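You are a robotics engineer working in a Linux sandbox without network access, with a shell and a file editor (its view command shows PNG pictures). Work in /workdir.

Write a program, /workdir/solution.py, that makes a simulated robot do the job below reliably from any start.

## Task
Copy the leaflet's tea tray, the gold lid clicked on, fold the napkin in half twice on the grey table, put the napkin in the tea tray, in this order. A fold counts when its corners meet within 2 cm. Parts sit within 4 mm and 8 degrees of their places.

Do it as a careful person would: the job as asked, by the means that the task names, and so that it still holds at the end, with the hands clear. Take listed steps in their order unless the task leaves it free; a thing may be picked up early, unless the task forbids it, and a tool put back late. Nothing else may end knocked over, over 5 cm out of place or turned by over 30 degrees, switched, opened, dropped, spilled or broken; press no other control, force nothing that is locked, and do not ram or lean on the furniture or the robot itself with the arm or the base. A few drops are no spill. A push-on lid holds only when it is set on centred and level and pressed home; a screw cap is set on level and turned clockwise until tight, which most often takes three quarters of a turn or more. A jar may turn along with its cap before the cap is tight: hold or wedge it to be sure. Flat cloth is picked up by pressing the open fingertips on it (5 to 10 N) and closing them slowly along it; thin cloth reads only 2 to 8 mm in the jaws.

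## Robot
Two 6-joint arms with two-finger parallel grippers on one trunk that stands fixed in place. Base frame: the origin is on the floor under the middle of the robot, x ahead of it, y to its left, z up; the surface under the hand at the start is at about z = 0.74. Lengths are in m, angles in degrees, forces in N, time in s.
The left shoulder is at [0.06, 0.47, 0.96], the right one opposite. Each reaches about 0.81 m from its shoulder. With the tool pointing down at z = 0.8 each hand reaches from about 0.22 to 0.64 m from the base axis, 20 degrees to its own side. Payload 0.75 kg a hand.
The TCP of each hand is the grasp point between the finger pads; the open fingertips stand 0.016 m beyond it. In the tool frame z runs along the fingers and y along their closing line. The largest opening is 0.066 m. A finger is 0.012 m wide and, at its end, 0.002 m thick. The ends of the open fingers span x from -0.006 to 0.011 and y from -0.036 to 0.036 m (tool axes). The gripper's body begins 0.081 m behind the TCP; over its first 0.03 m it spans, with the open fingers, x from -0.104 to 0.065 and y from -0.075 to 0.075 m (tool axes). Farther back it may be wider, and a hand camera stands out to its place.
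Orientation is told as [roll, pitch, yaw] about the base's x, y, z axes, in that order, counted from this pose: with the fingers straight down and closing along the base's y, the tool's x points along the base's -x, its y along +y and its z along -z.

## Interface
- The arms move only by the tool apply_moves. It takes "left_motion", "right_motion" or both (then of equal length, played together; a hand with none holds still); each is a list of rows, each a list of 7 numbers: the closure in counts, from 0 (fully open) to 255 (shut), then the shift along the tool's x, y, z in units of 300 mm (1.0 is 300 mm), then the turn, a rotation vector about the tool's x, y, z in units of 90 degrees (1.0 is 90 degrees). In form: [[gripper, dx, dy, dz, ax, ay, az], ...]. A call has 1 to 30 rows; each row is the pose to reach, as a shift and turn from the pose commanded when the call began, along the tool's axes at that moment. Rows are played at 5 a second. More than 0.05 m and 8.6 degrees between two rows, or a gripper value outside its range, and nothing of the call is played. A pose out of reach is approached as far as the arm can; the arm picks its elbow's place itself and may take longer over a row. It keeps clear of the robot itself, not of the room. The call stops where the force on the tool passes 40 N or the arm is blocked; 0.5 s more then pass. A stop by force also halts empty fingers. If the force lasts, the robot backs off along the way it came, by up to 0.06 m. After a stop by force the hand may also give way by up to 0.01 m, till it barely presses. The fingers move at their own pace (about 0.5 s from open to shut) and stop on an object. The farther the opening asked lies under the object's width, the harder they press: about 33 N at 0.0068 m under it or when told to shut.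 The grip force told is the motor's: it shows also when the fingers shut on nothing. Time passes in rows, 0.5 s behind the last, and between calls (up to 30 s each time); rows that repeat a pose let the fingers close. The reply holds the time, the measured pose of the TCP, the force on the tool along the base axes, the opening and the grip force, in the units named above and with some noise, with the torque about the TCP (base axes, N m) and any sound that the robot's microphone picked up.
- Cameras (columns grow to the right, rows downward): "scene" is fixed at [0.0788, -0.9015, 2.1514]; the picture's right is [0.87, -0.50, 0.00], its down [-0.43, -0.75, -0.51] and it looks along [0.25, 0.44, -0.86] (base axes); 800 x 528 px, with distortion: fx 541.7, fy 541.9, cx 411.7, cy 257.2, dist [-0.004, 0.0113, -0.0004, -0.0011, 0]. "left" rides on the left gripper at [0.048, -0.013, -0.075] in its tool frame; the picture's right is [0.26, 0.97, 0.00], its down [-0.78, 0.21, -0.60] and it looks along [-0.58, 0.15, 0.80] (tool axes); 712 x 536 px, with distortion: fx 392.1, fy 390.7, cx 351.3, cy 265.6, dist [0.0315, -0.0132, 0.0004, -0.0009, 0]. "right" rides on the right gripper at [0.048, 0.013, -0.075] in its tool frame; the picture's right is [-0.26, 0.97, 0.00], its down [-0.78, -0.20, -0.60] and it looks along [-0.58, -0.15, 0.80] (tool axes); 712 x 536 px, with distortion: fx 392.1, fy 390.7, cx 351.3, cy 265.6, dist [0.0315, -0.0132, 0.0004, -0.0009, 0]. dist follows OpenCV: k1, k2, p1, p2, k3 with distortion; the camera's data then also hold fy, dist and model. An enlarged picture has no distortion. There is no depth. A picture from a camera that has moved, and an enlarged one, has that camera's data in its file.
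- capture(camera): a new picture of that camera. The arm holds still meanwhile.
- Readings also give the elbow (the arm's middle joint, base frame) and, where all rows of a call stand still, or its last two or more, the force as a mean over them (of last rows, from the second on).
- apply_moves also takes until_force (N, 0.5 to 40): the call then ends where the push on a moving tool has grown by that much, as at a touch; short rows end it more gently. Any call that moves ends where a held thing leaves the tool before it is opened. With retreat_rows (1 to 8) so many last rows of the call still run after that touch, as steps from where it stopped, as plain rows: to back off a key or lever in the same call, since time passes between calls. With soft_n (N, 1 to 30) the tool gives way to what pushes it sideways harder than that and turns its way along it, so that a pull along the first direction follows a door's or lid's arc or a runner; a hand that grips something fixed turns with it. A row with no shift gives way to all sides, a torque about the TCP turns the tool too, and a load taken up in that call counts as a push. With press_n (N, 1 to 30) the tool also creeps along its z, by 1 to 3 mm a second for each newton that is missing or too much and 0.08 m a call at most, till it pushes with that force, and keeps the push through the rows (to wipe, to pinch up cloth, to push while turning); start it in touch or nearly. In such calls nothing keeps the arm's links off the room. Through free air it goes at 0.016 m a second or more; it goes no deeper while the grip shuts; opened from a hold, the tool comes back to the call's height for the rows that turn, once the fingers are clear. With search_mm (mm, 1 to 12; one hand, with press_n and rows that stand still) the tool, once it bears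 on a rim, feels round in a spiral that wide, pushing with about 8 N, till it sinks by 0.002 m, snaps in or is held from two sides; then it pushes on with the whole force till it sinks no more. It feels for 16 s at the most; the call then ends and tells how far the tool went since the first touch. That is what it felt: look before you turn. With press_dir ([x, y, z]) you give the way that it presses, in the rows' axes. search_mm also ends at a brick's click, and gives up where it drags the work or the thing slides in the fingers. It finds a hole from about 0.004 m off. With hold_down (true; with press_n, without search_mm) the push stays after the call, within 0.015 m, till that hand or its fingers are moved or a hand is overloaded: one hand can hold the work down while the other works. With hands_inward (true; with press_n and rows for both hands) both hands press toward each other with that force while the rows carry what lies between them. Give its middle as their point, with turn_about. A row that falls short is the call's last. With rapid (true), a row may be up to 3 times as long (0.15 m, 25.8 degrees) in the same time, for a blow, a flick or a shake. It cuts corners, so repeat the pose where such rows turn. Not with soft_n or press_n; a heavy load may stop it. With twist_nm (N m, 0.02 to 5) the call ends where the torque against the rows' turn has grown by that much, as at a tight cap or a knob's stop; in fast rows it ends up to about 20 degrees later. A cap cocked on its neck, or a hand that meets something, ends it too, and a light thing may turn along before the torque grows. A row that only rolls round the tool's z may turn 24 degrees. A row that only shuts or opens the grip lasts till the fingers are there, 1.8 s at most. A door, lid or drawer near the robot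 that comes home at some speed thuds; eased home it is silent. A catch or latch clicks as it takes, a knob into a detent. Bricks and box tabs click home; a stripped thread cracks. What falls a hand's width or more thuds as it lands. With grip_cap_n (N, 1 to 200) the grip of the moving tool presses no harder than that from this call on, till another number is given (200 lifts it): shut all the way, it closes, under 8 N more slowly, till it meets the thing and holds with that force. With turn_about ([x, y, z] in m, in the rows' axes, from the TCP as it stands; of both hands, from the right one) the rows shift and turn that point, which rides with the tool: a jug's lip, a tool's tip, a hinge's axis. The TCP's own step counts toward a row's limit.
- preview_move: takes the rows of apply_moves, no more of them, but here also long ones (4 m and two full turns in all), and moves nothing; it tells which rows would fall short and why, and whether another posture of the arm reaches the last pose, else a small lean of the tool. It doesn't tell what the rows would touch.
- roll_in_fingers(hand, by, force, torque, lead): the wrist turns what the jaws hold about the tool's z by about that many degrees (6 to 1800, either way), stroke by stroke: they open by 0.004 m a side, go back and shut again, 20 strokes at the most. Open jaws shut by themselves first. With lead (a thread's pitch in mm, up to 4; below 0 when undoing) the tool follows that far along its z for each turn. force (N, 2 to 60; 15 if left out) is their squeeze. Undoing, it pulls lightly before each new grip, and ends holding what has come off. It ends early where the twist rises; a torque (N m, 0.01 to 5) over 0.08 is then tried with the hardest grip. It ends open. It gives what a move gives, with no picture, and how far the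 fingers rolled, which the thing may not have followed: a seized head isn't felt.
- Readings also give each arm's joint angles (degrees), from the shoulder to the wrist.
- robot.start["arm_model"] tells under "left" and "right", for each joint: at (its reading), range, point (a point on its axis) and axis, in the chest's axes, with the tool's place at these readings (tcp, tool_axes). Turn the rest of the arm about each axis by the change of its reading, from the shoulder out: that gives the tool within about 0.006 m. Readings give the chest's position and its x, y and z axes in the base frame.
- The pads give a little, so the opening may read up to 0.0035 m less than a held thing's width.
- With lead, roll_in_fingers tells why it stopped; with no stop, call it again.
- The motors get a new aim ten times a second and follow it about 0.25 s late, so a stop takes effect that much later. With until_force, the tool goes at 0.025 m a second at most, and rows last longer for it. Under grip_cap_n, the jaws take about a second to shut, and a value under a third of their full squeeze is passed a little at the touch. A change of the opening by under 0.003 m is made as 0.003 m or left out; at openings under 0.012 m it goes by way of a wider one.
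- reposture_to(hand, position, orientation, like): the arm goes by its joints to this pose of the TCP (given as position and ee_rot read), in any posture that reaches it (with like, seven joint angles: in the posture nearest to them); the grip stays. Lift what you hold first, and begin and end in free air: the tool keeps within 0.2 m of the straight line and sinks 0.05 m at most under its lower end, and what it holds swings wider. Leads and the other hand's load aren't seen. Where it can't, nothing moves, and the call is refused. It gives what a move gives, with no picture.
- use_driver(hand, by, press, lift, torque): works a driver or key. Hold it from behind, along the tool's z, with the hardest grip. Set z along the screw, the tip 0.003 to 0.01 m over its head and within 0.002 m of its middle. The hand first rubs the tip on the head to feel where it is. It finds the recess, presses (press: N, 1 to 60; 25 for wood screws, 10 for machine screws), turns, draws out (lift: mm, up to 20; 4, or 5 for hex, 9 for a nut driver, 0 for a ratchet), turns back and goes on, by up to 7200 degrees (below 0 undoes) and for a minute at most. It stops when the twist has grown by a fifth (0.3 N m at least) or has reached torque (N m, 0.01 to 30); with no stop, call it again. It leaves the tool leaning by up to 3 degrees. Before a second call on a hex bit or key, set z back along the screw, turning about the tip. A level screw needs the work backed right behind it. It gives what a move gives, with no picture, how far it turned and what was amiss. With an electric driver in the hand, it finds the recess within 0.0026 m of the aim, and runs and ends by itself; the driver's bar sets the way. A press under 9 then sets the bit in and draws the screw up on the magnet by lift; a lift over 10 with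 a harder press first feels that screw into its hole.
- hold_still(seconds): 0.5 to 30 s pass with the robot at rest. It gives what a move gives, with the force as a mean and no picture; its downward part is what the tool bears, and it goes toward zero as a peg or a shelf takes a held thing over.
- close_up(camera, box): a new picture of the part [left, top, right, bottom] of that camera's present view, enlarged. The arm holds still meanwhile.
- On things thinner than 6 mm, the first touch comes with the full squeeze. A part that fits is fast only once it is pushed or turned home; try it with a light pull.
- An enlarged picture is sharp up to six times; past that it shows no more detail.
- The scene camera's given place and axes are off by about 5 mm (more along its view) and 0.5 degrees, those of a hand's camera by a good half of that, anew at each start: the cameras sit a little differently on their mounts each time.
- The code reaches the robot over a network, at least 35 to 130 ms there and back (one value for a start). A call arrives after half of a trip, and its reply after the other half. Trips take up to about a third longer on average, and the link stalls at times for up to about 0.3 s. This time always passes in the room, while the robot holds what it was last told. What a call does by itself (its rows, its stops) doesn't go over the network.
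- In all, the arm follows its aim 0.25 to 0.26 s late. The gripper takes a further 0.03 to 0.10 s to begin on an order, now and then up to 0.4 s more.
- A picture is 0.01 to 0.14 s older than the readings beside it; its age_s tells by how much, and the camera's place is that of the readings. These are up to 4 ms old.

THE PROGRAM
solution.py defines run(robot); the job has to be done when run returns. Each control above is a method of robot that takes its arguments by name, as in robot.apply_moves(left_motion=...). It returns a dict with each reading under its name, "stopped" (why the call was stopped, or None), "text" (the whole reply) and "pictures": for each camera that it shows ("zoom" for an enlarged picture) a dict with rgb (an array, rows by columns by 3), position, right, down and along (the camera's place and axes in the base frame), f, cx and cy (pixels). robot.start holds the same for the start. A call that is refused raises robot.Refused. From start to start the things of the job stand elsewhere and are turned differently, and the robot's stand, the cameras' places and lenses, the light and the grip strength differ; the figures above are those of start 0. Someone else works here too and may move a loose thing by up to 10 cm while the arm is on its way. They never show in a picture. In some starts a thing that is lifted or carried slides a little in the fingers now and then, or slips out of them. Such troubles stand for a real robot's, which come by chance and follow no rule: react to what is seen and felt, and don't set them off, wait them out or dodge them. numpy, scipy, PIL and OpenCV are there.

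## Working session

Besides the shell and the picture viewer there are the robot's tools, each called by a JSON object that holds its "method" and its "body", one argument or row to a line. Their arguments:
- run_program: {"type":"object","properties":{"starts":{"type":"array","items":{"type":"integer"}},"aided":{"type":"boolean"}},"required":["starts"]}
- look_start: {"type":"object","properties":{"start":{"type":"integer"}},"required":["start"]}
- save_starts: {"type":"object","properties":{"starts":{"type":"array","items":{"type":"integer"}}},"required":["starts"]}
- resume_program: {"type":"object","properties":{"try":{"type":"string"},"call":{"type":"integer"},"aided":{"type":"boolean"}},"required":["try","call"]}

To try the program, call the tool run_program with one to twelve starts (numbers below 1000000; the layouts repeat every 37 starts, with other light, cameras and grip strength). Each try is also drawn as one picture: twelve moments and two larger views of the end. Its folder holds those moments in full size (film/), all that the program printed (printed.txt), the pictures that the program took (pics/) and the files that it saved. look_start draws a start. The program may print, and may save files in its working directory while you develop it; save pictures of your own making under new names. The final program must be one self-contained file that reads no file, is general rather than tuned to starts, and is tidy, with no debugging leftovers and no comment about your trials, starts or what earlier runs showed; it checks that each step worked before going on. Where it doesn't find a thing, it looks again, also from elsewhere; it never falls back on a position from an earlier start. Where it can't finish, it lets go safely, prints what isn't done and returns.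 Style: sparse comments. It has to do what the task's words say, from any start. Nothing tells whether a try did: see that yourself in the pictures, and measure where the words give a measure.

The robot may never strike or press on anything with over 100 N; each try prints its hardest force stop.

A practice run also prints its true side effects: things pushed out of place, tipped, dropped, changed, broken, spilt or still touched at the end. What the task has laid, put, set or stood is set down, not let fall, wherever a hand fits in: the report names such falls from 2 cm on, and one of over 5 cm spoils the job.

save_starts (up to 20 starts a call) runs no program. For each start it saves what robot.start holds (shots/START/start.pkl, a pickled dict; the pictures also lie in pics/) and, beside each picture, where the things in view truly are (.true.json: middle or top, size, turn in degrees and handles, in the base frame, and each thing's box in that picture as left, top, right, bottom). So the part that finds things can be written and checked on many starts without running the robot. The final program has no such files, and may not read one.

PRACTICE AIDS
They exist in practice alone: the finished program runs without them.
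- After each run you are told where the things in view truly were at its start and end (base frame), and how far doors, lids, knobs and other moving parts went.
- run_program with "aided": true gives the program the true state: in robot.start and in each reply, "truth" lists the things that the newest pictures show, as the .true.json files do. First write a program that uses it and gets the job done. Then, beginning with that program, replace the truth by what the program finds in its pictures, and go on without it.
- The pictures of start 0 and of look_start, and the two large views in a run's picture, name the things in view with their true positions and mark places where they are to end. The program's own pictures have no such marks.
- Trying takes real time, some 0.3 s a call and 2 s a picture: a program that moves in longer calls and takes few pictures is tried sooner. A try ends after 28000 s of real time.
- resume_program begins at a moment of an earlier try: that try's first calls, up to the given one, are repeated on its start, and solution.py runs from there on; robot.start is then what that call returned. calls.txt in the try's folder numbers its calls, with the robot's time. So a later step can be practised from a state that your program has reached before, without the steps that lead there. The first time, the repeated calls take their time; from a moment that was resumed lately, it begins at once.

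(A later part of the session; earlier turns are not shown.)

```bash
cd /workdir && cat src/d_job.py
```

```text
PARTS_AREA = (0.2, 0.0), (0.84, 0.66)


def clearance(points, things):
    """The least distance from points to the things, taken as cylinders."""
    least = 1.0
    for thing in things:
        offsets = points - thing.place
        z = offsets @ thing.axis
        out = np.sqrt(np.maximum((offsets ** 2).sum(-1) - z ** 2, 0)) - thing.kind.radius
        up = np.maximum(z - thing.kind.height, -z)
        least = min(least, np.where((out > 0) & (up > 0), np.hypot(out, up), np.maximum(out, up)).min())
    return least


class Held:
    """A part in the fingers, with its pose in the tool frame."""

    def __init__(self, kind, local):
        self.kind, self.local = kind, local

    def seen_from(self, tool):
        fit = Fit(*compose(tool, self.local))
        fit.kind = self.kind
        return fit

    def tool_for(self, place, axis, axes):
        """The tool's pose, as near the given axes as can be, that stands the part on a place."""
        axes = swing(axes @ self.local[1][:, 2], axis) @ axes
        return place - axes @ self.local[0], axes


class Bench:
    """The two arms and what they know of the table."""

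    def __init__(self, robot):
        readings = dict(robot.start)
        self.left, self.right = self.arms = [Arm(robot, readings, side) for side in ("left", "right")]
        self.tray = Thing(None)
        self.loose, self.placed, self.landmarks = [], [], [self.tray]

    def calibrate(self):
        calibrate(self.arms, self.landmarks)

    def doubt(self, arm):
        """How far the tilt of the arm's camera may be off."""
        count = sum(1 if thing.kind else 3 for thing in self.landmarks for look in thing.looks if look[0] is arm)
        return 0.05 if count < 8 else 0.02

    def obstacles(self, but=None):
        return [thing for thing in self.loose + self.placed if thing is not but]

    def route(self, arm, goal, margin=0.014):
        """The lowest way to a pose, up, across and down, that keeps the hand and its load off everything."""
        start, points = arm.pose(), hand_points(FULL_OPENING if arm.held is None else arm.read("opening"))
        if arm.held:
            points = np.vstack([points, arm.held.local[0] + body_points(arm.held.kind) @ arm.held.local[1].T])
        across = np.cross(unit(at(goal[0] - start[0], 0)), UP)
        middle = turn(turn_vector(goal[1] @ start[1].T) / 2) @ start[1]
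        for lift in np.arange(0, 0.2, 0.015):
            for aside in (0, 0.05, -0.05, 0.1, -0.1):
                lows = [TABLE_Z + TRAY_HEIGHT * (p[1] < -0.1) + 0.012 - (points @ axes.T)[:, 2].min() + lift for p, axes in (start, goal)]
                ends = [(at(p, max(p[2], *lows)), axes) for p, axes in (start, goal)]
                stops = [ends[0]] + [((ends[0][0] + ends[1][0]) / 2 + aside * across, middle)] * bool(aside) + [ends[1]]
                poses = arm.line(stops[1:], 0.02, stops[0])
                if all(arm.reaches(*pose) and pose[0][0] > 0.23 for pose in poses):
                    if clearance(np.vstack([p + points @ axes.T for p, axes in poses[1:-1] or poses]), self.obstacles()) > margin:
                        return stops[int(norm(ends[0][0] - start[0]) < 0.002):] + [goal] * bool(norm(ends[1][0] - goal[0]) > 1e-6)
        return None

    def travel(self, arm, goal):
        stops = self.route(arm, goal) or self.route(arm, goal, 0.002)
        if stops is None:
            stops = [(at(arm.pose()[0], max(arm.pose()[0][2], 0.95)), arm.pose()[1]), self.rest_pose(arm, 0.97),
                     (at(goal[0], max(goal[0][2], 0.95)), goal[1]), goal]
        reply = arm.move(*stops)
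        self.check_hold(arm)
        if reply["stopped"]:
            raise Trouble(f"the {arm.side} arm was stopped on its way: {reply['stopped']}")

    def check_hold(self, arm):
        if arm.held and arm.read("opening") < arm.held.kind.width * 0.6 - 0.004:
            name, arm.held = arm.held.kind.name, None
            raise Trouble(f"the {name} slipped out")

    @staticmethod
    def rest_pose(arm, z=0.95):
        return np.array([0.42, 0.33 * arm.outward, z]), hand_axes(-20 * arm.outward)

    def park(self, arm):
        if arm.pose()[0][1] * arm.outward < 0.25:
            self.travel(arm, self.rest_pose(arm))

    @staticmethod
    def view_pose(arm, point, distance, swivel=0):
        """A pose from which the point shows clear of the fingers, from as straight above as the arm can."""
        ray = unit(np.array([0.002, 0, 0.06]) - arm.camera[0])
        for lean in range(-18, 50, 4):
            axes = hand_axes(arm.bearing(point) + swivel, lean)
            place = point - axes @ (arm.camera[0] + distance * ray)
            if arm.reaches(place, axes, 0.01) and place[0] > 0.24:
                return place, axes
        return None

    def notice(self, view, low, high):
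        """Enters the loose parts that a picture shows within an area."""
        doubt = self.doubt(view.arm)
        wanted = list(PARTS)
        for thing in self.placed + [view.arm.held] * bool(view.arm.held):
            wanted.remove(thing.kind)
        seen = []
        for fit in view.find_parts(dict.fromkeys(wanted), low, high, doubt, self.placed):
            if any(norm((fit.place - thing.place)[:2]) < 0.035 for thing in self.placed):
                continue
            same = [thing for thing in self.loose if thing.kind is fit.kind and thing not in seen]
            same.sort(key=lambda thing: norm((thing.place - fit.place)[:2]))
            known = same and any(look[0] is view.arm for look in same[0].looks)
            if same and norm((same[0].place - fit.place)[:2]) < (0.004 + 1.6 * doubt * norm(fit.place - view.eye) + 0.015 * (not known)):
                thing = same[0]
            else:
                if same and len(same) + sum(thing.kind is fit.kind for thing in seen) >= wanted.count(fit.kind):
                    self.loose.remove(same[0])
                thing = Thing(fit.kind)
                self.loose.append(thing)
                self.landmarks.append(thing)
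            thing.seen(view, fit)
            seen.append(thing)
        self.calibrate()
        return seen

    def search(self, arm, low, high, found, distance=0.36):
        """Looks over an area, from the pose that shows most that is unseen, till found() or all is seen."""
        cells = np.array([(x, y, TABLE_Z + 0.02) for x in np.arange(low[0], high[0], 0.025) for y in np.arange(low[1], high[1], 0.025)])
        need = np.ones(len(cells))
        poses = [self.view_pose(arm, cell, distance, swivel) for cell in cells[::11] for swivel in (-35, 0, 35)]
        poses = [pose for pose in poses if pose]
        view = arm.look() if not hasattr(arm, "view") else arm.view
        arm.view = view
        room = cv2.distanceTransform(view.clear.astype(np.uint8), cv2.DIST_L2, 3)
        shown = []
        for pose in poses:
            eye, axes = compose(pose, arm.camera)
            local = (cells - eye) @ axes
            spots = np.clip(local[:, :2] / np.maximum(local[:, 2:], 0.01) * view.f + view.centre, 0, np.array(room.shape[::-1]) - 1).astype(int)
            steep = unit(eye - cells)[:, 2]
            shown.append((room[spots[:, 1], spots[:, 0]] > 0.03 * view.f / norm(local)) * np.clip(3 * steep - 1.6, 0, 0.9))
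        for _ in range(10):
            if found() or not poses:
                break
            gains = np.array(shown) @ need
            best = int(np.argmax(gains))
            if gains[best] < 4:
                break
            need *= 1 - shown.pop(best)
            self.travel(arm, poses.pop(best))
            self.notice(arm.look(), low, high)
        return found()

    def find_tray(self):
        arm = self.right
        for point in ((0.45, -0.38), (0.5, -0.28), (0.5, -0.5), (0.38, -0.2), (0.58, -0.4)):
            self.travel(arm, self.view_pose(arm, at(point, TABLE_Z), 0.38))
            view = arm.look()
            fit = view.find_tray(self.doubt(arm))
            if fit and fit.share > 0.6 and fit.count > 200:
                self.tray.seen(view, fit)
                self.calibrate()
                break
        else:
            raise Trouble("the tray was not found")
        for offset, distance, swivel in (((0.08, -0.06), 0.22, -30), ((0.08, 0.09), 0.2, 25)):
            pose = self.view_pose(arm, self.tray.place + self.tray.axes @ at(offset, TRAY_HEIGHT), distance, swivel)
            if pose:
                self.travel(arm, pose)
                self.see_tray(arm.look(), 2)

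    def see_tray(self, view, slack=1.0):
        things = self.obstacles() + ([view.arm.held.seen_from(view.tool)] if view.arm.held else [])
        mark = self.tray.axes.T @ (view.tool[0] - self.tray.place) * [1, 1, 0]

        def edges(place, axes, eye):
            return tray_edges(place - axes @ mark, axes, eye)

        spread = np.array([0.003, 0.003, 0.002, 0.008, 0.008, 0.01]) * slack
        fit = view.fit(edges, self.tray.place + self.tray.axes @ mark, self.tray.axes, spread, things, TRAY_TINT)
        fit.place = fit.place - fit.axes @ mark
        if fit.share < 0.45 or fit.count < 30:
            return None
        if fit.count > 100:
            self.tray.seen(view, fit)
            self.calibrate()
        return fit

    @staticmethod
    def grasp_pose(kind, place, heading, lean):
        axes = hand_axes(heading, lean)
        return place + max(kind.grasp, 0.003 + 0.006 * abs(np.sin(np.radians(lean)))) * UP - axes @ PINCH, axes

    def grasp_costs(self, arm, kind, place, lean, opening, things):
        """For each heading at which the hand can hold the part at that place: (cost, heading)."""
        points, costs = hand_points(opening), []
        for swivel in range(-120, 121, 10):
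            tool, axes = self.grasp_pose(kind, place, arm.bearing(place) + swivel, lean)
            if arm.reaches(tool, axes, 0.008) and arm.reaches(tool + 0.04 * UP, axes, 0.004):
                hand = tool + points @ axes.T
                room = clearance(np.vstack([hand, hand + 0.025 * UP, hand - 0.03 * axes[:, 2]]), things)
                if room > 0.001 and hand[points[:, 2] < 0, 2].min() > TABLE_Z + 0.008:
                    tight = max(0.016 - room, 0) / 0.003
                    straight = max(0.45 - inverse(arm.side, tool, axes)[4], 0) / 0.1
                    stretch = max(arm.span(tool, axes) - 0.57, 0) / 0.015
                    costs.append((tight ** 2 + straight ** 2 + stretch ** 2 + (swivel / 60) ** 2, arm.bearing(place) + swivel))
        return costs

    def plan(self, arm, thing, goals):
        """The lean and headings with which the arm takes the part and sets it on one of the goals (place, cost)."""
        kind, things, best = thing.kind, self.obstacles(thing), None
        for lean in (0, 5, 10, 15, 20, 25, 30, 35, 40, 45, 50):
            if best and best[0] < (lean / 14) ** 2:
                break
            takes = self.grasp_costs(arm, kind, thing.place, lean, min(kind.width + 0.02, FULL_OPENING), things)
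            for place, cost in goals if takes else ():
                near = [other for other in things if norm((other.place - place)[:2]) > 0.01]
                for put, heading in self.grasp_costs(arm, kind, place, lean, kind.width + 0.006, near):
                    total = (lean / 14) ** 2 + min(takes)[0] + cost + put
                    if best is None or total < best[0]:
                        best = total, lean, min(takes)[1], place, heading
        return best and best[1:]

    def spots(self, arm, thing):
        """Free places between the arms where a part can wait for the other hand, with their costs."""
        other, spots = self.arms[arm is self.left], []
        for x in (0.36, 0.39, 0.42, 0.46):
            for y in (-0.06, -0.03, 0.0, 0.03):
                place = np.array([x, y, TABLE_Z])
                room = clearance(place[None] + 0.005 * UP, self.obstacles(thing))
                inside = self.napkin_depth(place)
                if room > 0.07 and abs(inside) > 0.035:
                    stretch = max(norm((place - other.shoulder)[:2]) - 0.55, 0) / 0.025
                    spots.append((place + 0.0015 * (inside > 0) * UP, stretch ** 2 + max(0.13 - room, 0) * 30))
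        return spots

    def napkin_depth(self, place):
        corners = self.napkin
        return min(cross(unit(b - a), place[:2] - a) for a, b in zip(corners, np.roll(corners, -1, 0)))

    def see_held(self, view, slack=1.0):
        held = view.arm.held
        guess = held.seen_from(view.tool)
        fit = view.fit_part(held.kind, guess.place, guess.axis, np.array([0.002, 0.002, 0.002, 0.04, 0.04, 0]) * slack)
        if fit.share < 0.5 and slack < 2:
            return self.see_held(view, 3)
        if fit.share > 0.4:
            held.local = relative(view.tool, (fit.place, fit.axes))
        LOG(f"   held {held.kind.name} share {fit.share:.2f} n {fit.count} at {np.round(held.local[0] * 1000, 1)} tilt {np.round(np.degrees(fit.axis[:2]), 1)}")
        return fit.share > 0.4

    def take(self, arm, thing, goals):
        """Picks the part up, and returns the goal and the hand's axes for setting it down."""
        kind = thing.kind
        arm.open_to(FULL_OPENING)
        for _ in range(4):
            plan = self.plan(arm, thing, goals)
            if not plan:
                raise Trouble(f"the {arm.side} hand cannot get at the {kind.name}")
            lean, heading, goal, goal_heading = plan
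            tool, axes = self.grasp_pose(kind, thing.place, heading, lean)
            back = max(kind.height - kind.grasp + 0.022, 0.04)
            above = back * UP - 0.03 * at(axes[:, 2], 0) - 0.012 * axes[:, 0]
            self.travel(arm, arm.drawn_in(tool + above, axes))
            arm.resync()
            view = arm.look()
            expected = thing.place
            seen = self.notice(view, expected[:2] - 0.13, expected[:2] + 0.13)
            same = [other for other in seen if other.kind is kind and (other is thing or thing not in self.loose)]
            if not same:
                self.loose = [other for other in self.loose if other is not thing]
                raise Trouble(f"the {kind.name} is not where it was")
            thing = same[0]
            LOG(f"  take {kind.name} {arm.side} lean {lean} heading {heading:.0f} off {np.round((thing.last_seen()[0] - expected) * 1000, 1)}")
            if norm((thing.place - expected)[:2]) < 0.012:
                break
        else:
            raise Trouble(f"the {kind.name} does not stay put")
        place = thing.last_seen()[0]
        tool, axes = self.grasp_pose(kind, place, heading, lean)
        arm.open_to(kind.width + 0.02)
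        over = tool + (kind.height - kind.grasp + 0.005) * UP
        arm.move((over, axes), step=0.015)
        arm.settle(over, axes, 0.0015, 2)
        arm.move((tool, axes), step=0.012)
        arm.settle(tool, axes, 0.0012, 2)
        LOG(f"   miss {np.round(axes.T @ (arm.pose()[0] - tool) * 1000, 1)}")
        local = relative(arm.pose(), (place, np.eye(3)))
        arm.set_opening(0)
        self.loose.remove(thing)
        LOG(f"   opening {arm.read('opening')} force {arm.read('finger_force')}")
        if abs(arm.read("opening") + 0.0015 - kind.width) > 0.005:
            arm.set_opening(kind.width + 0.02)
            arm.move((tool + above, axes), step=0.015)
            raise Trouble(f"the grasp missed the {kind.name}")
        arm.held = Held(kind, (local[0] - [0, (local[0] + local[1][:, 2] * kind.grasp)[1], 0], local[1]))
        arm.move((tool + 0.015 * UP, axes), step=0.01)
        self.check_hold(arm)
        return goal, hand_axes(goal_heading, lean)

    def let_go(self, arm, extra):
        """Opens a little, and lifts the hand clear of the part."""
        kind, (place, axes) = arm.held.kind, arm.pose()
        arm.relax()
        arm.set_opening(kind.width + extra)
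        arm.held = None
        arm.move((place + (kind.height - kind.grasp + 0.008) * UP, axes), step=0.012)
        arm.open_to(FULL_OPENING)
        arm.move((place + max(kind.height - kind.grasp + 0.03, 0.045) * UP - 0.03 * at(axes[:, 2], 0) - 0.012 * axes[:, 0], axes))
        arm.resync()

    def set_down(self, arm, place, axes):
        held = arm.held
        tool, axes = held.tool_for(place, UP, axes)
        self.travel(arm, (tool + 0.016 * UP, axes))
        self.see_held(arm.look())
        tool, axes = held.tool_for(place, UP, axes)
        arm.move((tool + 0.006 * UP, axes), (tool - 0.005 * UP, axes), step=0.004)
        self.check_hold(arm)
        LOG(f"   set down {np.round((arm.pose()[0] - tool) * 1000, 1)} F {arm.read('wrist_force')}")
        thing = Thing(held.kind)
        thing.place = at(held.seen_from(arm.pose()).place, TABLE_Z)
        self.let_go(arm, 0.014)
        self.loose.append(thing)
        self.landmarks.append(thing)
        self.notice(arm.look(), place[:2] - 0.05, place[:2] + 0.05)

    def seat(self, arm, seat, drop, axes):
        """Sets the held part into its seat, given in the tray's frame, which it enters by drop."""
        held, tray = arm.held, (self.tray.place, self.tray.axes)
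        tool, axes = held.tool_for(tray[0] + tray[1] @ seat, UP, axes)
        self.travel(arm, (tool + (drop + 0.014) * UP, axes))
        for gap in (0.005, 0.003, 0.003):
            view = arm.look()
            self.see_held(view)
            fit = self.see_tray(view)
            LOG(f"   tray {fit and (round(fit.share, 2), fit.count, np.round((fit.place + fit.axes @ seat - tray[0] - tray[1] @ seat) * 1000, 1))}")
            if fit:
                local = relative(view.tool, (fit.place, fit.axes))
                tray = compose(arm.pose(), local)
            tool, axes = held.tool_for(tray[0] + tray[1] @ seat, UP, axes)
            miss = held.seen_from(arm.pose()).place - tray[0] - tray[1] @ seat
            LOG(f"   over seat {np.round(miss * 1000, 1)}")
            if gap < 0.005 and norm(miss[:2]) < 0.001:
                break
            arm.settle(tool + (drop + gap) * UP, axes, 0.0006)
            self.check_hold(arm)
        arm.move((tool - 0.004 * UP, axes), step=0.003)
        self.check_hold(arm)
        LOG(f"   seated {np.round((arm.pose()[0] - tool) * 1000, 1)} F {arm.read('wrist_force')}")
        if arm.pose()[0][2] - tool[2] > drop / 2:
            reply = arm.feel([[arm.grip] + [0] * 6] * 3, press_n=10, search_mm=4, press_dir=(axes.T @ -UP).tolist())
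            LOG(f"   searched {np.round((arm.pose()[0] - tool) * 1000, 1)} {reply['stopped']} | {reply['text'][-300:]}")
        if held.kind is GOLD_LID:
            reply = arm.feel([[arm.grip] + [0] * 6] * 10, press_n=26, press_dir=(axes.T @ -UP).tolist())
            LOG(f"   pressed {np.round((arm.pose()[0] - tool) * 1000, 1)} {reply['stopped']} | {reply['text'][-300:]}")
        self.let_go(arm, 0.008)
        thing = Thing(held.kind, TABLE_Z + seat[2])
        thing.place = self.tray.place + self.tray.axes @ seat
        self.placed.append(thing)
        view = arm.look()
        fit = view.fit_part(held.kind, tray[0] + tray[1] @ seat, UP, [0.002, 0.002, 0.003, 0.05, 0.05, 0], self.obstacles(thing) if held.kind in (CUP, POT, CADDY) else ())
        tray = self.see_tray(view)
        if tray:
            top = tray.axes.T @ (fit.place + fit.axes @ thing.mark - tray.place) - thing.mark
            LOG(f"   after share {fit.share:.2f} off {np.round((top - seat) * 1000, 1)} tilt {np.round(np.degrees(tray.axes.T @ fit.axis)[:2], 1)}")
            thing.seat = at(top, seat[2])
        else:
            thing.seat = seat
        return thing

    def install(self, kind, seat, drop):
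        for _ in range(6):
            try:
                def found():
                    return [thing for thing in self.loose if thing.kind is kind]
                if not found() and not self.search(self.left, *PARTS_AREA, found):
                    raise Trouble(f"the {kind.name} was not found")
                thing = min(found(), key=lambda thing: thing.place[1])
                goals = [(self.tray.place + self.tray.axes @ seat, 0)]
                if norm((thing.place - self.right.shoulder)[:2]) < 0.64 and self.plan(self.right, thing, goals):
                    self.park(self.left)
                    return self.seat(self.right, seat, drop, self.take(self.right, thing, goals)[1])
                self.park(self.right)
                self.set_down(self.left, *self.take(self.left, thing, self.spots(self.left, thing)))
            except Trouble as trouble:
                print(trouble)
        raise Trouble(f"the {kind.name} is not in its place")

    def lay_tray(self):
        floor = TRAY_HEIGHT - SOCKET_DEPTH
        cup = self.install(CUP, at(SOCKETS[0], floor), SOCKET_DEPTH)
        self.install(CUP, at(SOCKETS[1], floor), SOCKET_DEPTH)
        self.install(STRAINER, cup.seat + 0.028 * UP, 0.026)
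        pot = self.install(POT, at(SOCKETS[2], floor), SOCKET_DEPTH)
        caddy = self.install(CADDY, at(SOCKETS[3], floor), SOCKET_DEPTH)
        self.install(POT_LID, pot.seat + 0.068 * UP, 0.007)
        self.install(GOLD_LID, caddy.seat + 0.056 * UP, 0.011)

    def begin(self, start):
        for arm in self.arms:
            camera, share = View(start["pictures"][arm.side], arm).fit_camera()
            if share > 0.6:
                arm.camera = camera
            arm.view = View(start["pictures"][arm.side], arm)
            arm.resync()
        self.find_tray()
        self.search(self.left, *PARTS_AREA, lambda: len(self.loose) == len(PARTS) and self.doubt(self.left) < 0.03)
```

View /workdir/dev/n023.jpg

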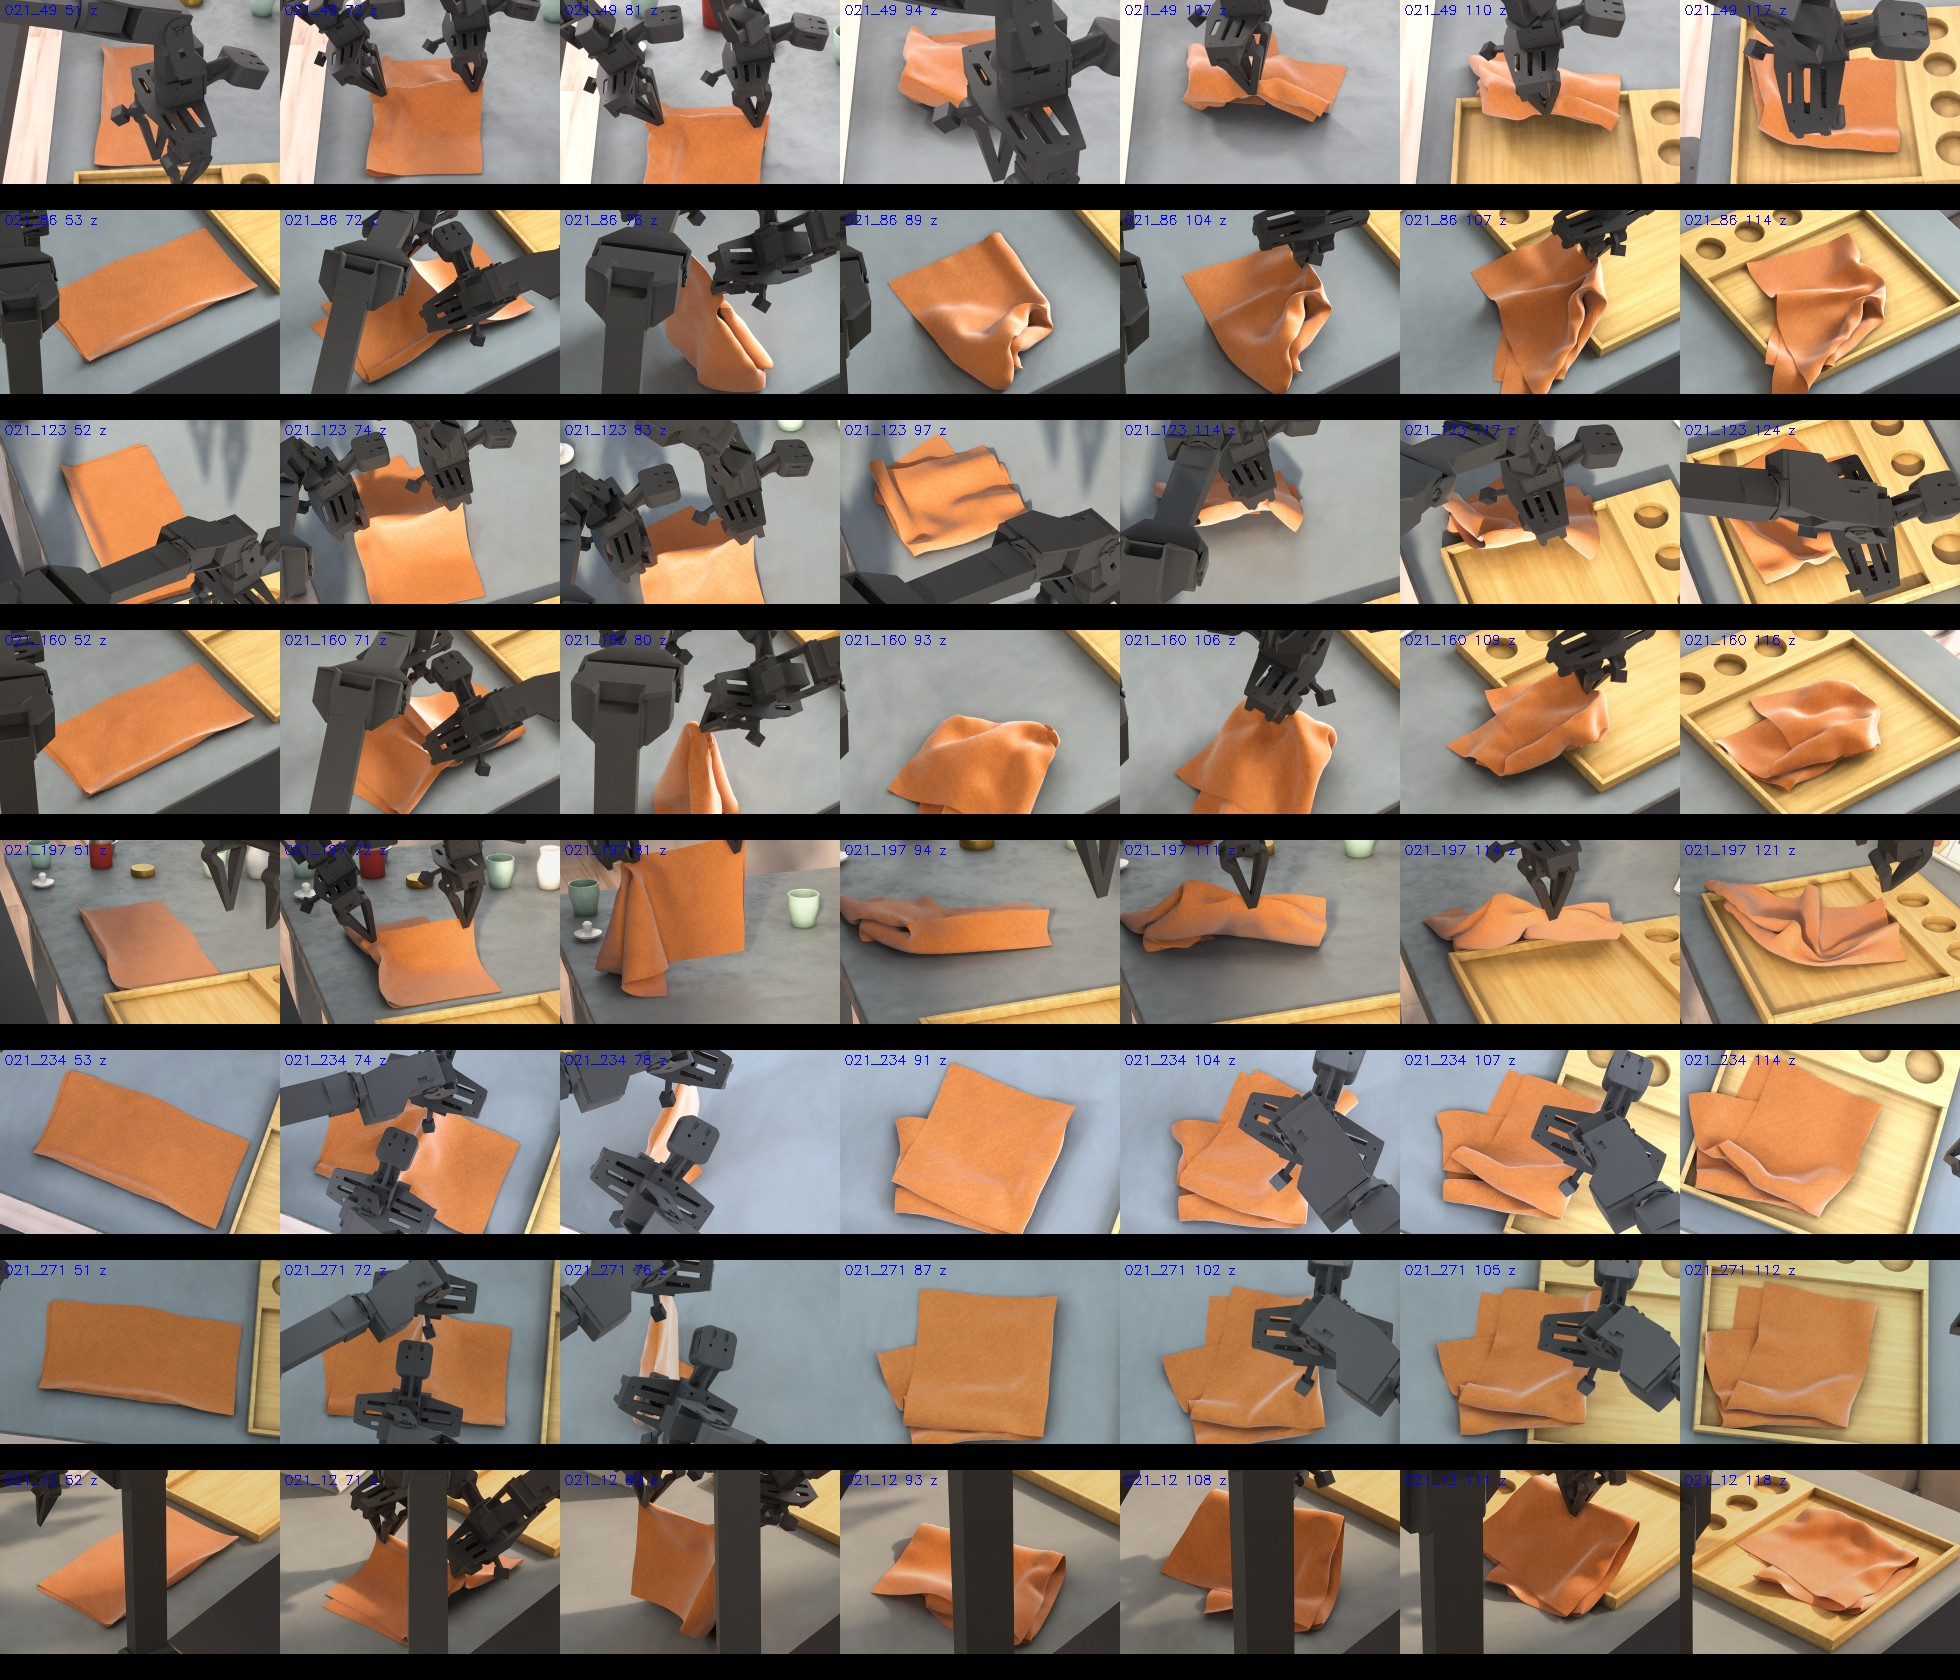

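```bash
cd /workdir && ls runs | tr '\n' ' '; echo; grep -h "PINCH.* e " runs/01[4-8]*/log.txt | awk '{$1="";$2="";print}' | cut -c1-150 | grep -E "e -|e [0-5] " | head -70
```

```text
002_start1 004_start1 005_start1 006_start12 006_start3 007_start16 007_start27 008_start1 008_start27 009_start12 009_start15 009_start16 009_start18 009_start2 009_start26 009_start7 009_start9 010_start1 010_start15 010_start2 010_start9 011_start1 011_start15 011_start2 012_start1 012_start15 012_start2 012_start27 013_start12 013_start23 013_start25 013_start6 014_start12 014_start23 014_start25 014_start6 016_start123 016_start160 016_start197 016_start234 016_start271 016_start49 016_start86 017_start12 017_start123 017_start160 017_start197 017_start234 017_start271 017_start49 017_start86 018_start12 018_start123 018_start160 018_start197 018_start234 018_start271 018_start49 018_start86 019_start12 019_start123 019_start160 019_start197 019_start234 019_start271 019_start49 019_start86 020_start12 020_start123 020_start160 020_start197 020_start234 020_start271 020_start49 020_start86 021_start12 021_start123 021_start160 021_start197 021_start234 021_start271 021_start49 021_start86 
  PINCH right e -4 roll 1.0 op 36 F 10 sh -0.5 | tips d 13 z 742 roll 2.6 | open 0.0 corners [[-25, -22, -51]]
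  PINCH left e -4 roll 1.0 op 36 F 10 sh -0.5 | tips d 10 z 743 roll 2.9 | open 0.0023 corners [[1, 18, -1]]
  PINCH right e -4 roll 1.0 op 36 F 4 sh -0.5 | tips d 7 z 742 roll 2.0 | open 0.0 corners [[-26, -22, -51]]
  PINCH left e -4 roll 1.0 op 36 F 4 sh -0.5 | tips d 1 z 743 roll 1.7 | open 0.002 corners [[0, 27, 10]]
  PINCH right e -4 roll 3.0 op 30 F 7 sh 0.5 | tips d 25 z 742 roll 3.5 | open 0.0 corners [[-27, -27, -48]]
  PINCH left e -4 roll 3.0 op 30 F 7 sh 0.5 | tips d 26 z 744 roll 3.7 | open 0.0017 corners [[-22, 37, 9]]
  PINCH right e -4 roll 1.0 op 36 F 7 sh 0.0 | tips d 21 z 742 roll 1.9 | open 0.0 corners [[-27, -21, -51]]
  PINCH left e -4 roll 1.0 op 36 F 7 sh 0.0 | tips d 11 z 743 roll 1.1 | open 0.002 corners [[5, 38, -14]]
  PINCH right e -4 roll 2.5 op 30 F 7 sh 0.5 | tips d 26 z 742 roll 3.3 | open 0.0 corners [[-29, -26, -48]]
  PINCH left e -4 roll 2.5 op 30 F 7 sh 0.5 | tips d 19 z 743 roll 2.1 | open 0.002 corners [[19, 26, -3]]
  PINCH right e -4 roll 2.5 op 30 F 7 sh 0.5 | tips d 18 z 742 roll 2.4 | open 0.0017 corners [[-2, -21, 10]]
  PINCH left e -4 roll 2.5 op 30 F 7 sh 0.5 | tips d 26 z 743 roll 3.2 | open 0.002 corners [[22, 41, 8]]
  PINCH left e -5 roll 5.0 op 36 F 4 sh 0.0 | tips d 12 z 745 roll 5.6 | open 0.002 corners [[-2, 13, -11], [-25, -28, -49]]
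  PINCH right e -5 roll 5.0 op 36 F 4 sh 0.0 | tips d 19 z 742 roll 6.7 | open 0.0017 corners [[-8, 54, -52]]
  PINCH left e -5 roll 5.0 op 36 F 10 sh 0.5 | tips d 9 z 744 roll 2.7 | open 0.0017 corners [[-6, 23, 6], [-10, -17, -4]]
  PINCH right e -5 roll 5.0 op 36 F 10 sh 0.5 | tips d 25 z 742 roll 5.6 | open 0.0017 corners [[-11, 60, -7]]
  PINCH right e -4 roll 1.0 op 42 F 10 sh -0.5 | tips d 14 z 742 roll 3.1 | open 0.0001 corners [[-22, -27, -52]]
  PINCH left e -4 roll 1.0 op 42 F 10 sh -0.5 | tips d 12 z 743 roll 3.2 | open 0.0022 corners [[4, 16, -1]]
  PINCH right e -4 roll 5.0 op 30 F 10 sh -0.5 | tips d 1 z 742 roll 5.2 | open 0.0008 corners [[-1, -14, 9]]
  PINCH left e -4 roll 5.0 op 30 F 10 sh -0.5 | tips d 1 z 743 roll 5.5 | open 0.0 corners [[-5, 14, -50]]
  PINCH right e -4 roll 5.0 op 24 F 7 sh 0.0 | tips d 12 z 742 roll 5.5 | open 0.002 corners [[-4, -25, 18]]
  PINCH left e -4 roll 5.0 op 24 F 7 sh 0.0 | tips d 7 z 743 roll 4.8 | open 0.0 corners [[-5, 15, -51]]
  PINCH right e -4 roll 1.0 op 36 F 7 sh -0.5 | tips d 6 z 742 roll 1.8 | open 0.0021 corners [[-2, -9, 26]]
  PINCH left e -4 roll 1.0 op 36 F 7 sh -0.5 | tips d 4 z 743 roll 2.0 | open 0.002 corners [[0, 19, 1]]
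  PINCH left e -5 roll 3.0 op 30 F 4 sh 0.0 | tips d -2 z 745 roll 1.2 | open 0.0015 corners [[-2, 14, 18], [-21, -17, -38]]
  PINCH right e -5 roll 3.0 op 30 F 4 sh 0.0 | tips d 11 z 742 roll 3.9 | open 0.0021 corners [[-25, 50, -51]]
  PINCH left e -5 roll 7.0 op 30 F 10 sh 0.5 | tips d 48 z 742 roll -21.0 | open 0.0 corners [[9, 43, -2]]
  PINCH right e -5 roll 7.0 op 30 F 10 sh 0.5 | tips d 17 z 740 roll 3.9 | open 0.0 corners [[34, 55, -10]]
  PINCH right e -4 roll 1.0 op 30 F 7 sh 0.5 | tips d 18 z 743 roll 1.5 | open 0.0 corners [[-20, -11, -41]]
  PINCH left e -4 roll 1.0 op 30 F 7 sh 0.5 | tips d 17 z 743 roll 1.2 | open 0.0018 corners [[2, 11, -13]]
  PINCH right e -4 roll 3.0 op 24 F 10 sh -0.5 | tips d 6 z 743 roll 3.8 | open 0.0018 corners [[-14, -19, 8]]
  PINCH left e -4 roll 3.0 op 24 F 10 sh -0.5 | tips d 5 z 743 roll 4.0 | open 0.0018 corners [[2, 21, 10]]
  PINCH right e -4 roll 3.0 op 24 F 7 sh 0.5 | tips d 12 z 743 roll 3.0 | open 0.0018 corners [[-14, -23, 13]]
  PINCH left e -4 roll 3.0 op 24 F 7 sh 0.5 | tips d 14 z 743 roll 2.8 | open 0.0 corners [[-46, 17, -41]]
  PINCH right e -4 roll 1.0 op 36 F 4 sh 0.5 | tips d 24 z 743 roll 0.8 | open 0.0022 corners [[-24, -16, 2]]
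  PINCH left e -4 roll 1.0 op 36 F 4 sh 0.5 | tips d 28 z 743 roll 0.8 | open 0.0018 corners [[2, 22, 7]]
  PINCH left e -5 roll 7.0 op 42 F 10 sh 0.5 | tips d -5 z 745 roll 2.6 | open 0.0022 corners [[-2, 13, 22], [-24, -34, -51]]
  PINCH right e -5 roll 7.0 op 42 F 10 sh 0.5 | tips d 29 z 742 roll 9.5 | open 0.0025 corners [[-56, 33, -48]]
  PINCH left e -5 roll 7.0 op 30 F 4 sh 0.5 | tips d 62 z 745 roll 3.6 | open 0.0 corners [[-53, 48, 17]]
  PINCH right e -5 roll 7.0 op 30 F 4 sh 0.5 | tips d 23 z 744 roll 8.5 | open 0.0022 corners [[-34, 28, -10]]
  PINCH left e -5 roll 3.0 op 50 F 7 sh 0.0 | tips d 13 z 745 roll 2.0 | open 0.0036 corners [[0, 22, 26], [-22, -27, -1]]
  PINCH right e -5 roll 3.0 op 50 F 7 sh 0.0 | tips d 19 z 742 roll 3.7 | open 0.0025 corners [[-35, 38, -2]]
  PINCH right e -4 roll 1.0 op 42 F 10 sh 0.0 | tips d 21 z 742 roll 1.9 | open 0.0019 corners [[-3, -16, 4]]
  PINCH left e -4 roll 1.0 op 42 F 10 sh 0.0 | tips d 19 z 742 roll 1.7 | open 0.0019 corners [[5, 16, 0]]
  PINCH right e -4 roll 1.0 op 42 F 10 sh -0.5 | tips d 8 z 742 roll 2.3 | open 0.0019 corners [[-7, -39, 0]]
  PINCH left e -4 roll 1.0 op 42 F 10 sh -0.5 | tips d 6 z 742 roll 2.3 | open 0.0019 corners [[0, 19, -2]]
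  PINCH right e -4 roll 5.0 op 24 F 7 sh 0.0 | tips d 15 z 742 roll 6.1 | open 0.0 corners [[-47, -47, -66]]
  PINCH left e -4 roll 5.0 op 24 F 7 sh 0.0 | tips d 6 z 753 roll 4.7 | open 0.0015 corners [[3, 23, -11]]
  PINCH right e -4 roll 1.0 op 36 F 10 sh 0.0 | tips d 16 z 742 roll 2.0 | open 0.0 corners [[-48, -51, -54]]
  PINCH left e -4 roll 1.0 op 36 F 10 sh 0.0 | tips d 12 z 748 roll 0.8 | open 0.0 corners [[-12, 15, -65]]
  PINCH right e -4 roll 2.5 op 30 F 7 sh 0.0 | tips d 8 z 742 roll 2.4 | open 0.0 corners [[-39, -42, -52]]
  PINCH left e -4 roll 2.5 op 30 F 7 sh 0.0 | tips d 11 z 750 roll 2.4 | open 0.0 corners [[-10, 19, -66]]
  PINCH right e -4 roll 2.5 op 30 F 7 sh 0.5 | tips d 27 z 742 roll 4.0 | open 0.0 corners [[-43, -57, -49]]
  PINCH left e -4 roll 2.5 op 30 F 7 sh 0.5 | tips d 13 z 745 roll -0.6 | open 0.0 corners [[-13, 11, -66]]
  PINCH right e -4 roll 2.5 op 30 F 7 sh 0.0 | tips d 11 z 742 roll 3.3 | open 0.0 corners [[-21, -48, -49]]
  PINCH left e -4 roll 2.5 op 30 F 7 sh 0.0 | tips d 11 z 751 roll 2.5 | open 0.0 corners [[-10, 14, -68]]
  PINCH right e -4 roll 2.5 op 30 F 7 sh 0.5 | tips d 24 z 742 roll 3.2 | open 0.0 corners [[-32, -52, -47]]
  PINCH left e -4 roll 2.5 op 30 F 7 sh 0.5 | tips d 10 z 747 roll 0.4 | open 0.0 corners [[-9, 10, -67]]
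  PINCH right e -4 roll 1.0 op 30 F 7 sh 0.5 | tips d 21 z 742 roll 1.8 | open 0.0019 corners [[-1, 2, 2]]
  PINCH left e -4 roll 1.0 op 30 F 7 sh 0.5 | tips d 25 z 743 roll 1.8 | open 0.0 corners [[-18, 16, -50]]
  PINCH right e -4 roll 3.0 op 42 F 4 sh -0.5 | tips d 9 z 743 roll 3.8 | open 0.0022 corners [[-4, -24, -3]]
  PINCH left e -4 roll 3.0 op 42 F 4 sh -0.5 | tips d 1 z 743 roll 3.7 | open 0.0022 corners [[4, 16, -1]]
  PINCH right e -4 roll 5.0 op 36 F 7 sh 0.5 | tips d 33 z 743 roll 6.0 | open 0.0019 corners [[0, -26, -41]]
  PINCH left e -4 roll 5.0 op 36 F 7 sh 0.5 | tips d 30 z 745 roll 5.4 | open 0.0022 corners [[3, 22, 2]]
  PINCH right e -4 roll 5.0 op 30 F 7 sh -0.5 | tips d 6 z 742 roll 5.7 | open 0.0103 corners [[6, -11, -19]]
  PINCH left e -4 roll 5.0 op 30 F 7 sh -0.5 | tips d 3 z 743 roll 6.0 | open 0.0019 corners [[1, 25, 6]]
  PINCH right e -4 roll 2.5 op 30 F 7 sh 0.5 | tips d 24 z 743 roll 2.5 | open 0.0022 corners [[0, -10, -23]]
  PINCH left e -4 roll 2.5 op 30 F 7 sh 0.5 | tips d 25 z 743 roll 3.4 | open 0.0019 corners [[10, 30, 6]]
  PINCH right e -4 roll 2.5 op 30 F 7 sh 0.5 | tips d 26 z 743 roll 2.9 | open 0.0026 corners [[7, -5, -19]]
  PINCH left e -4 roll 2.5 op 30 F 7 sh 0.5 | tips d 24 z 744 roll 2.3 | open 0.0 corners [[-28, 21, -84]]
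```

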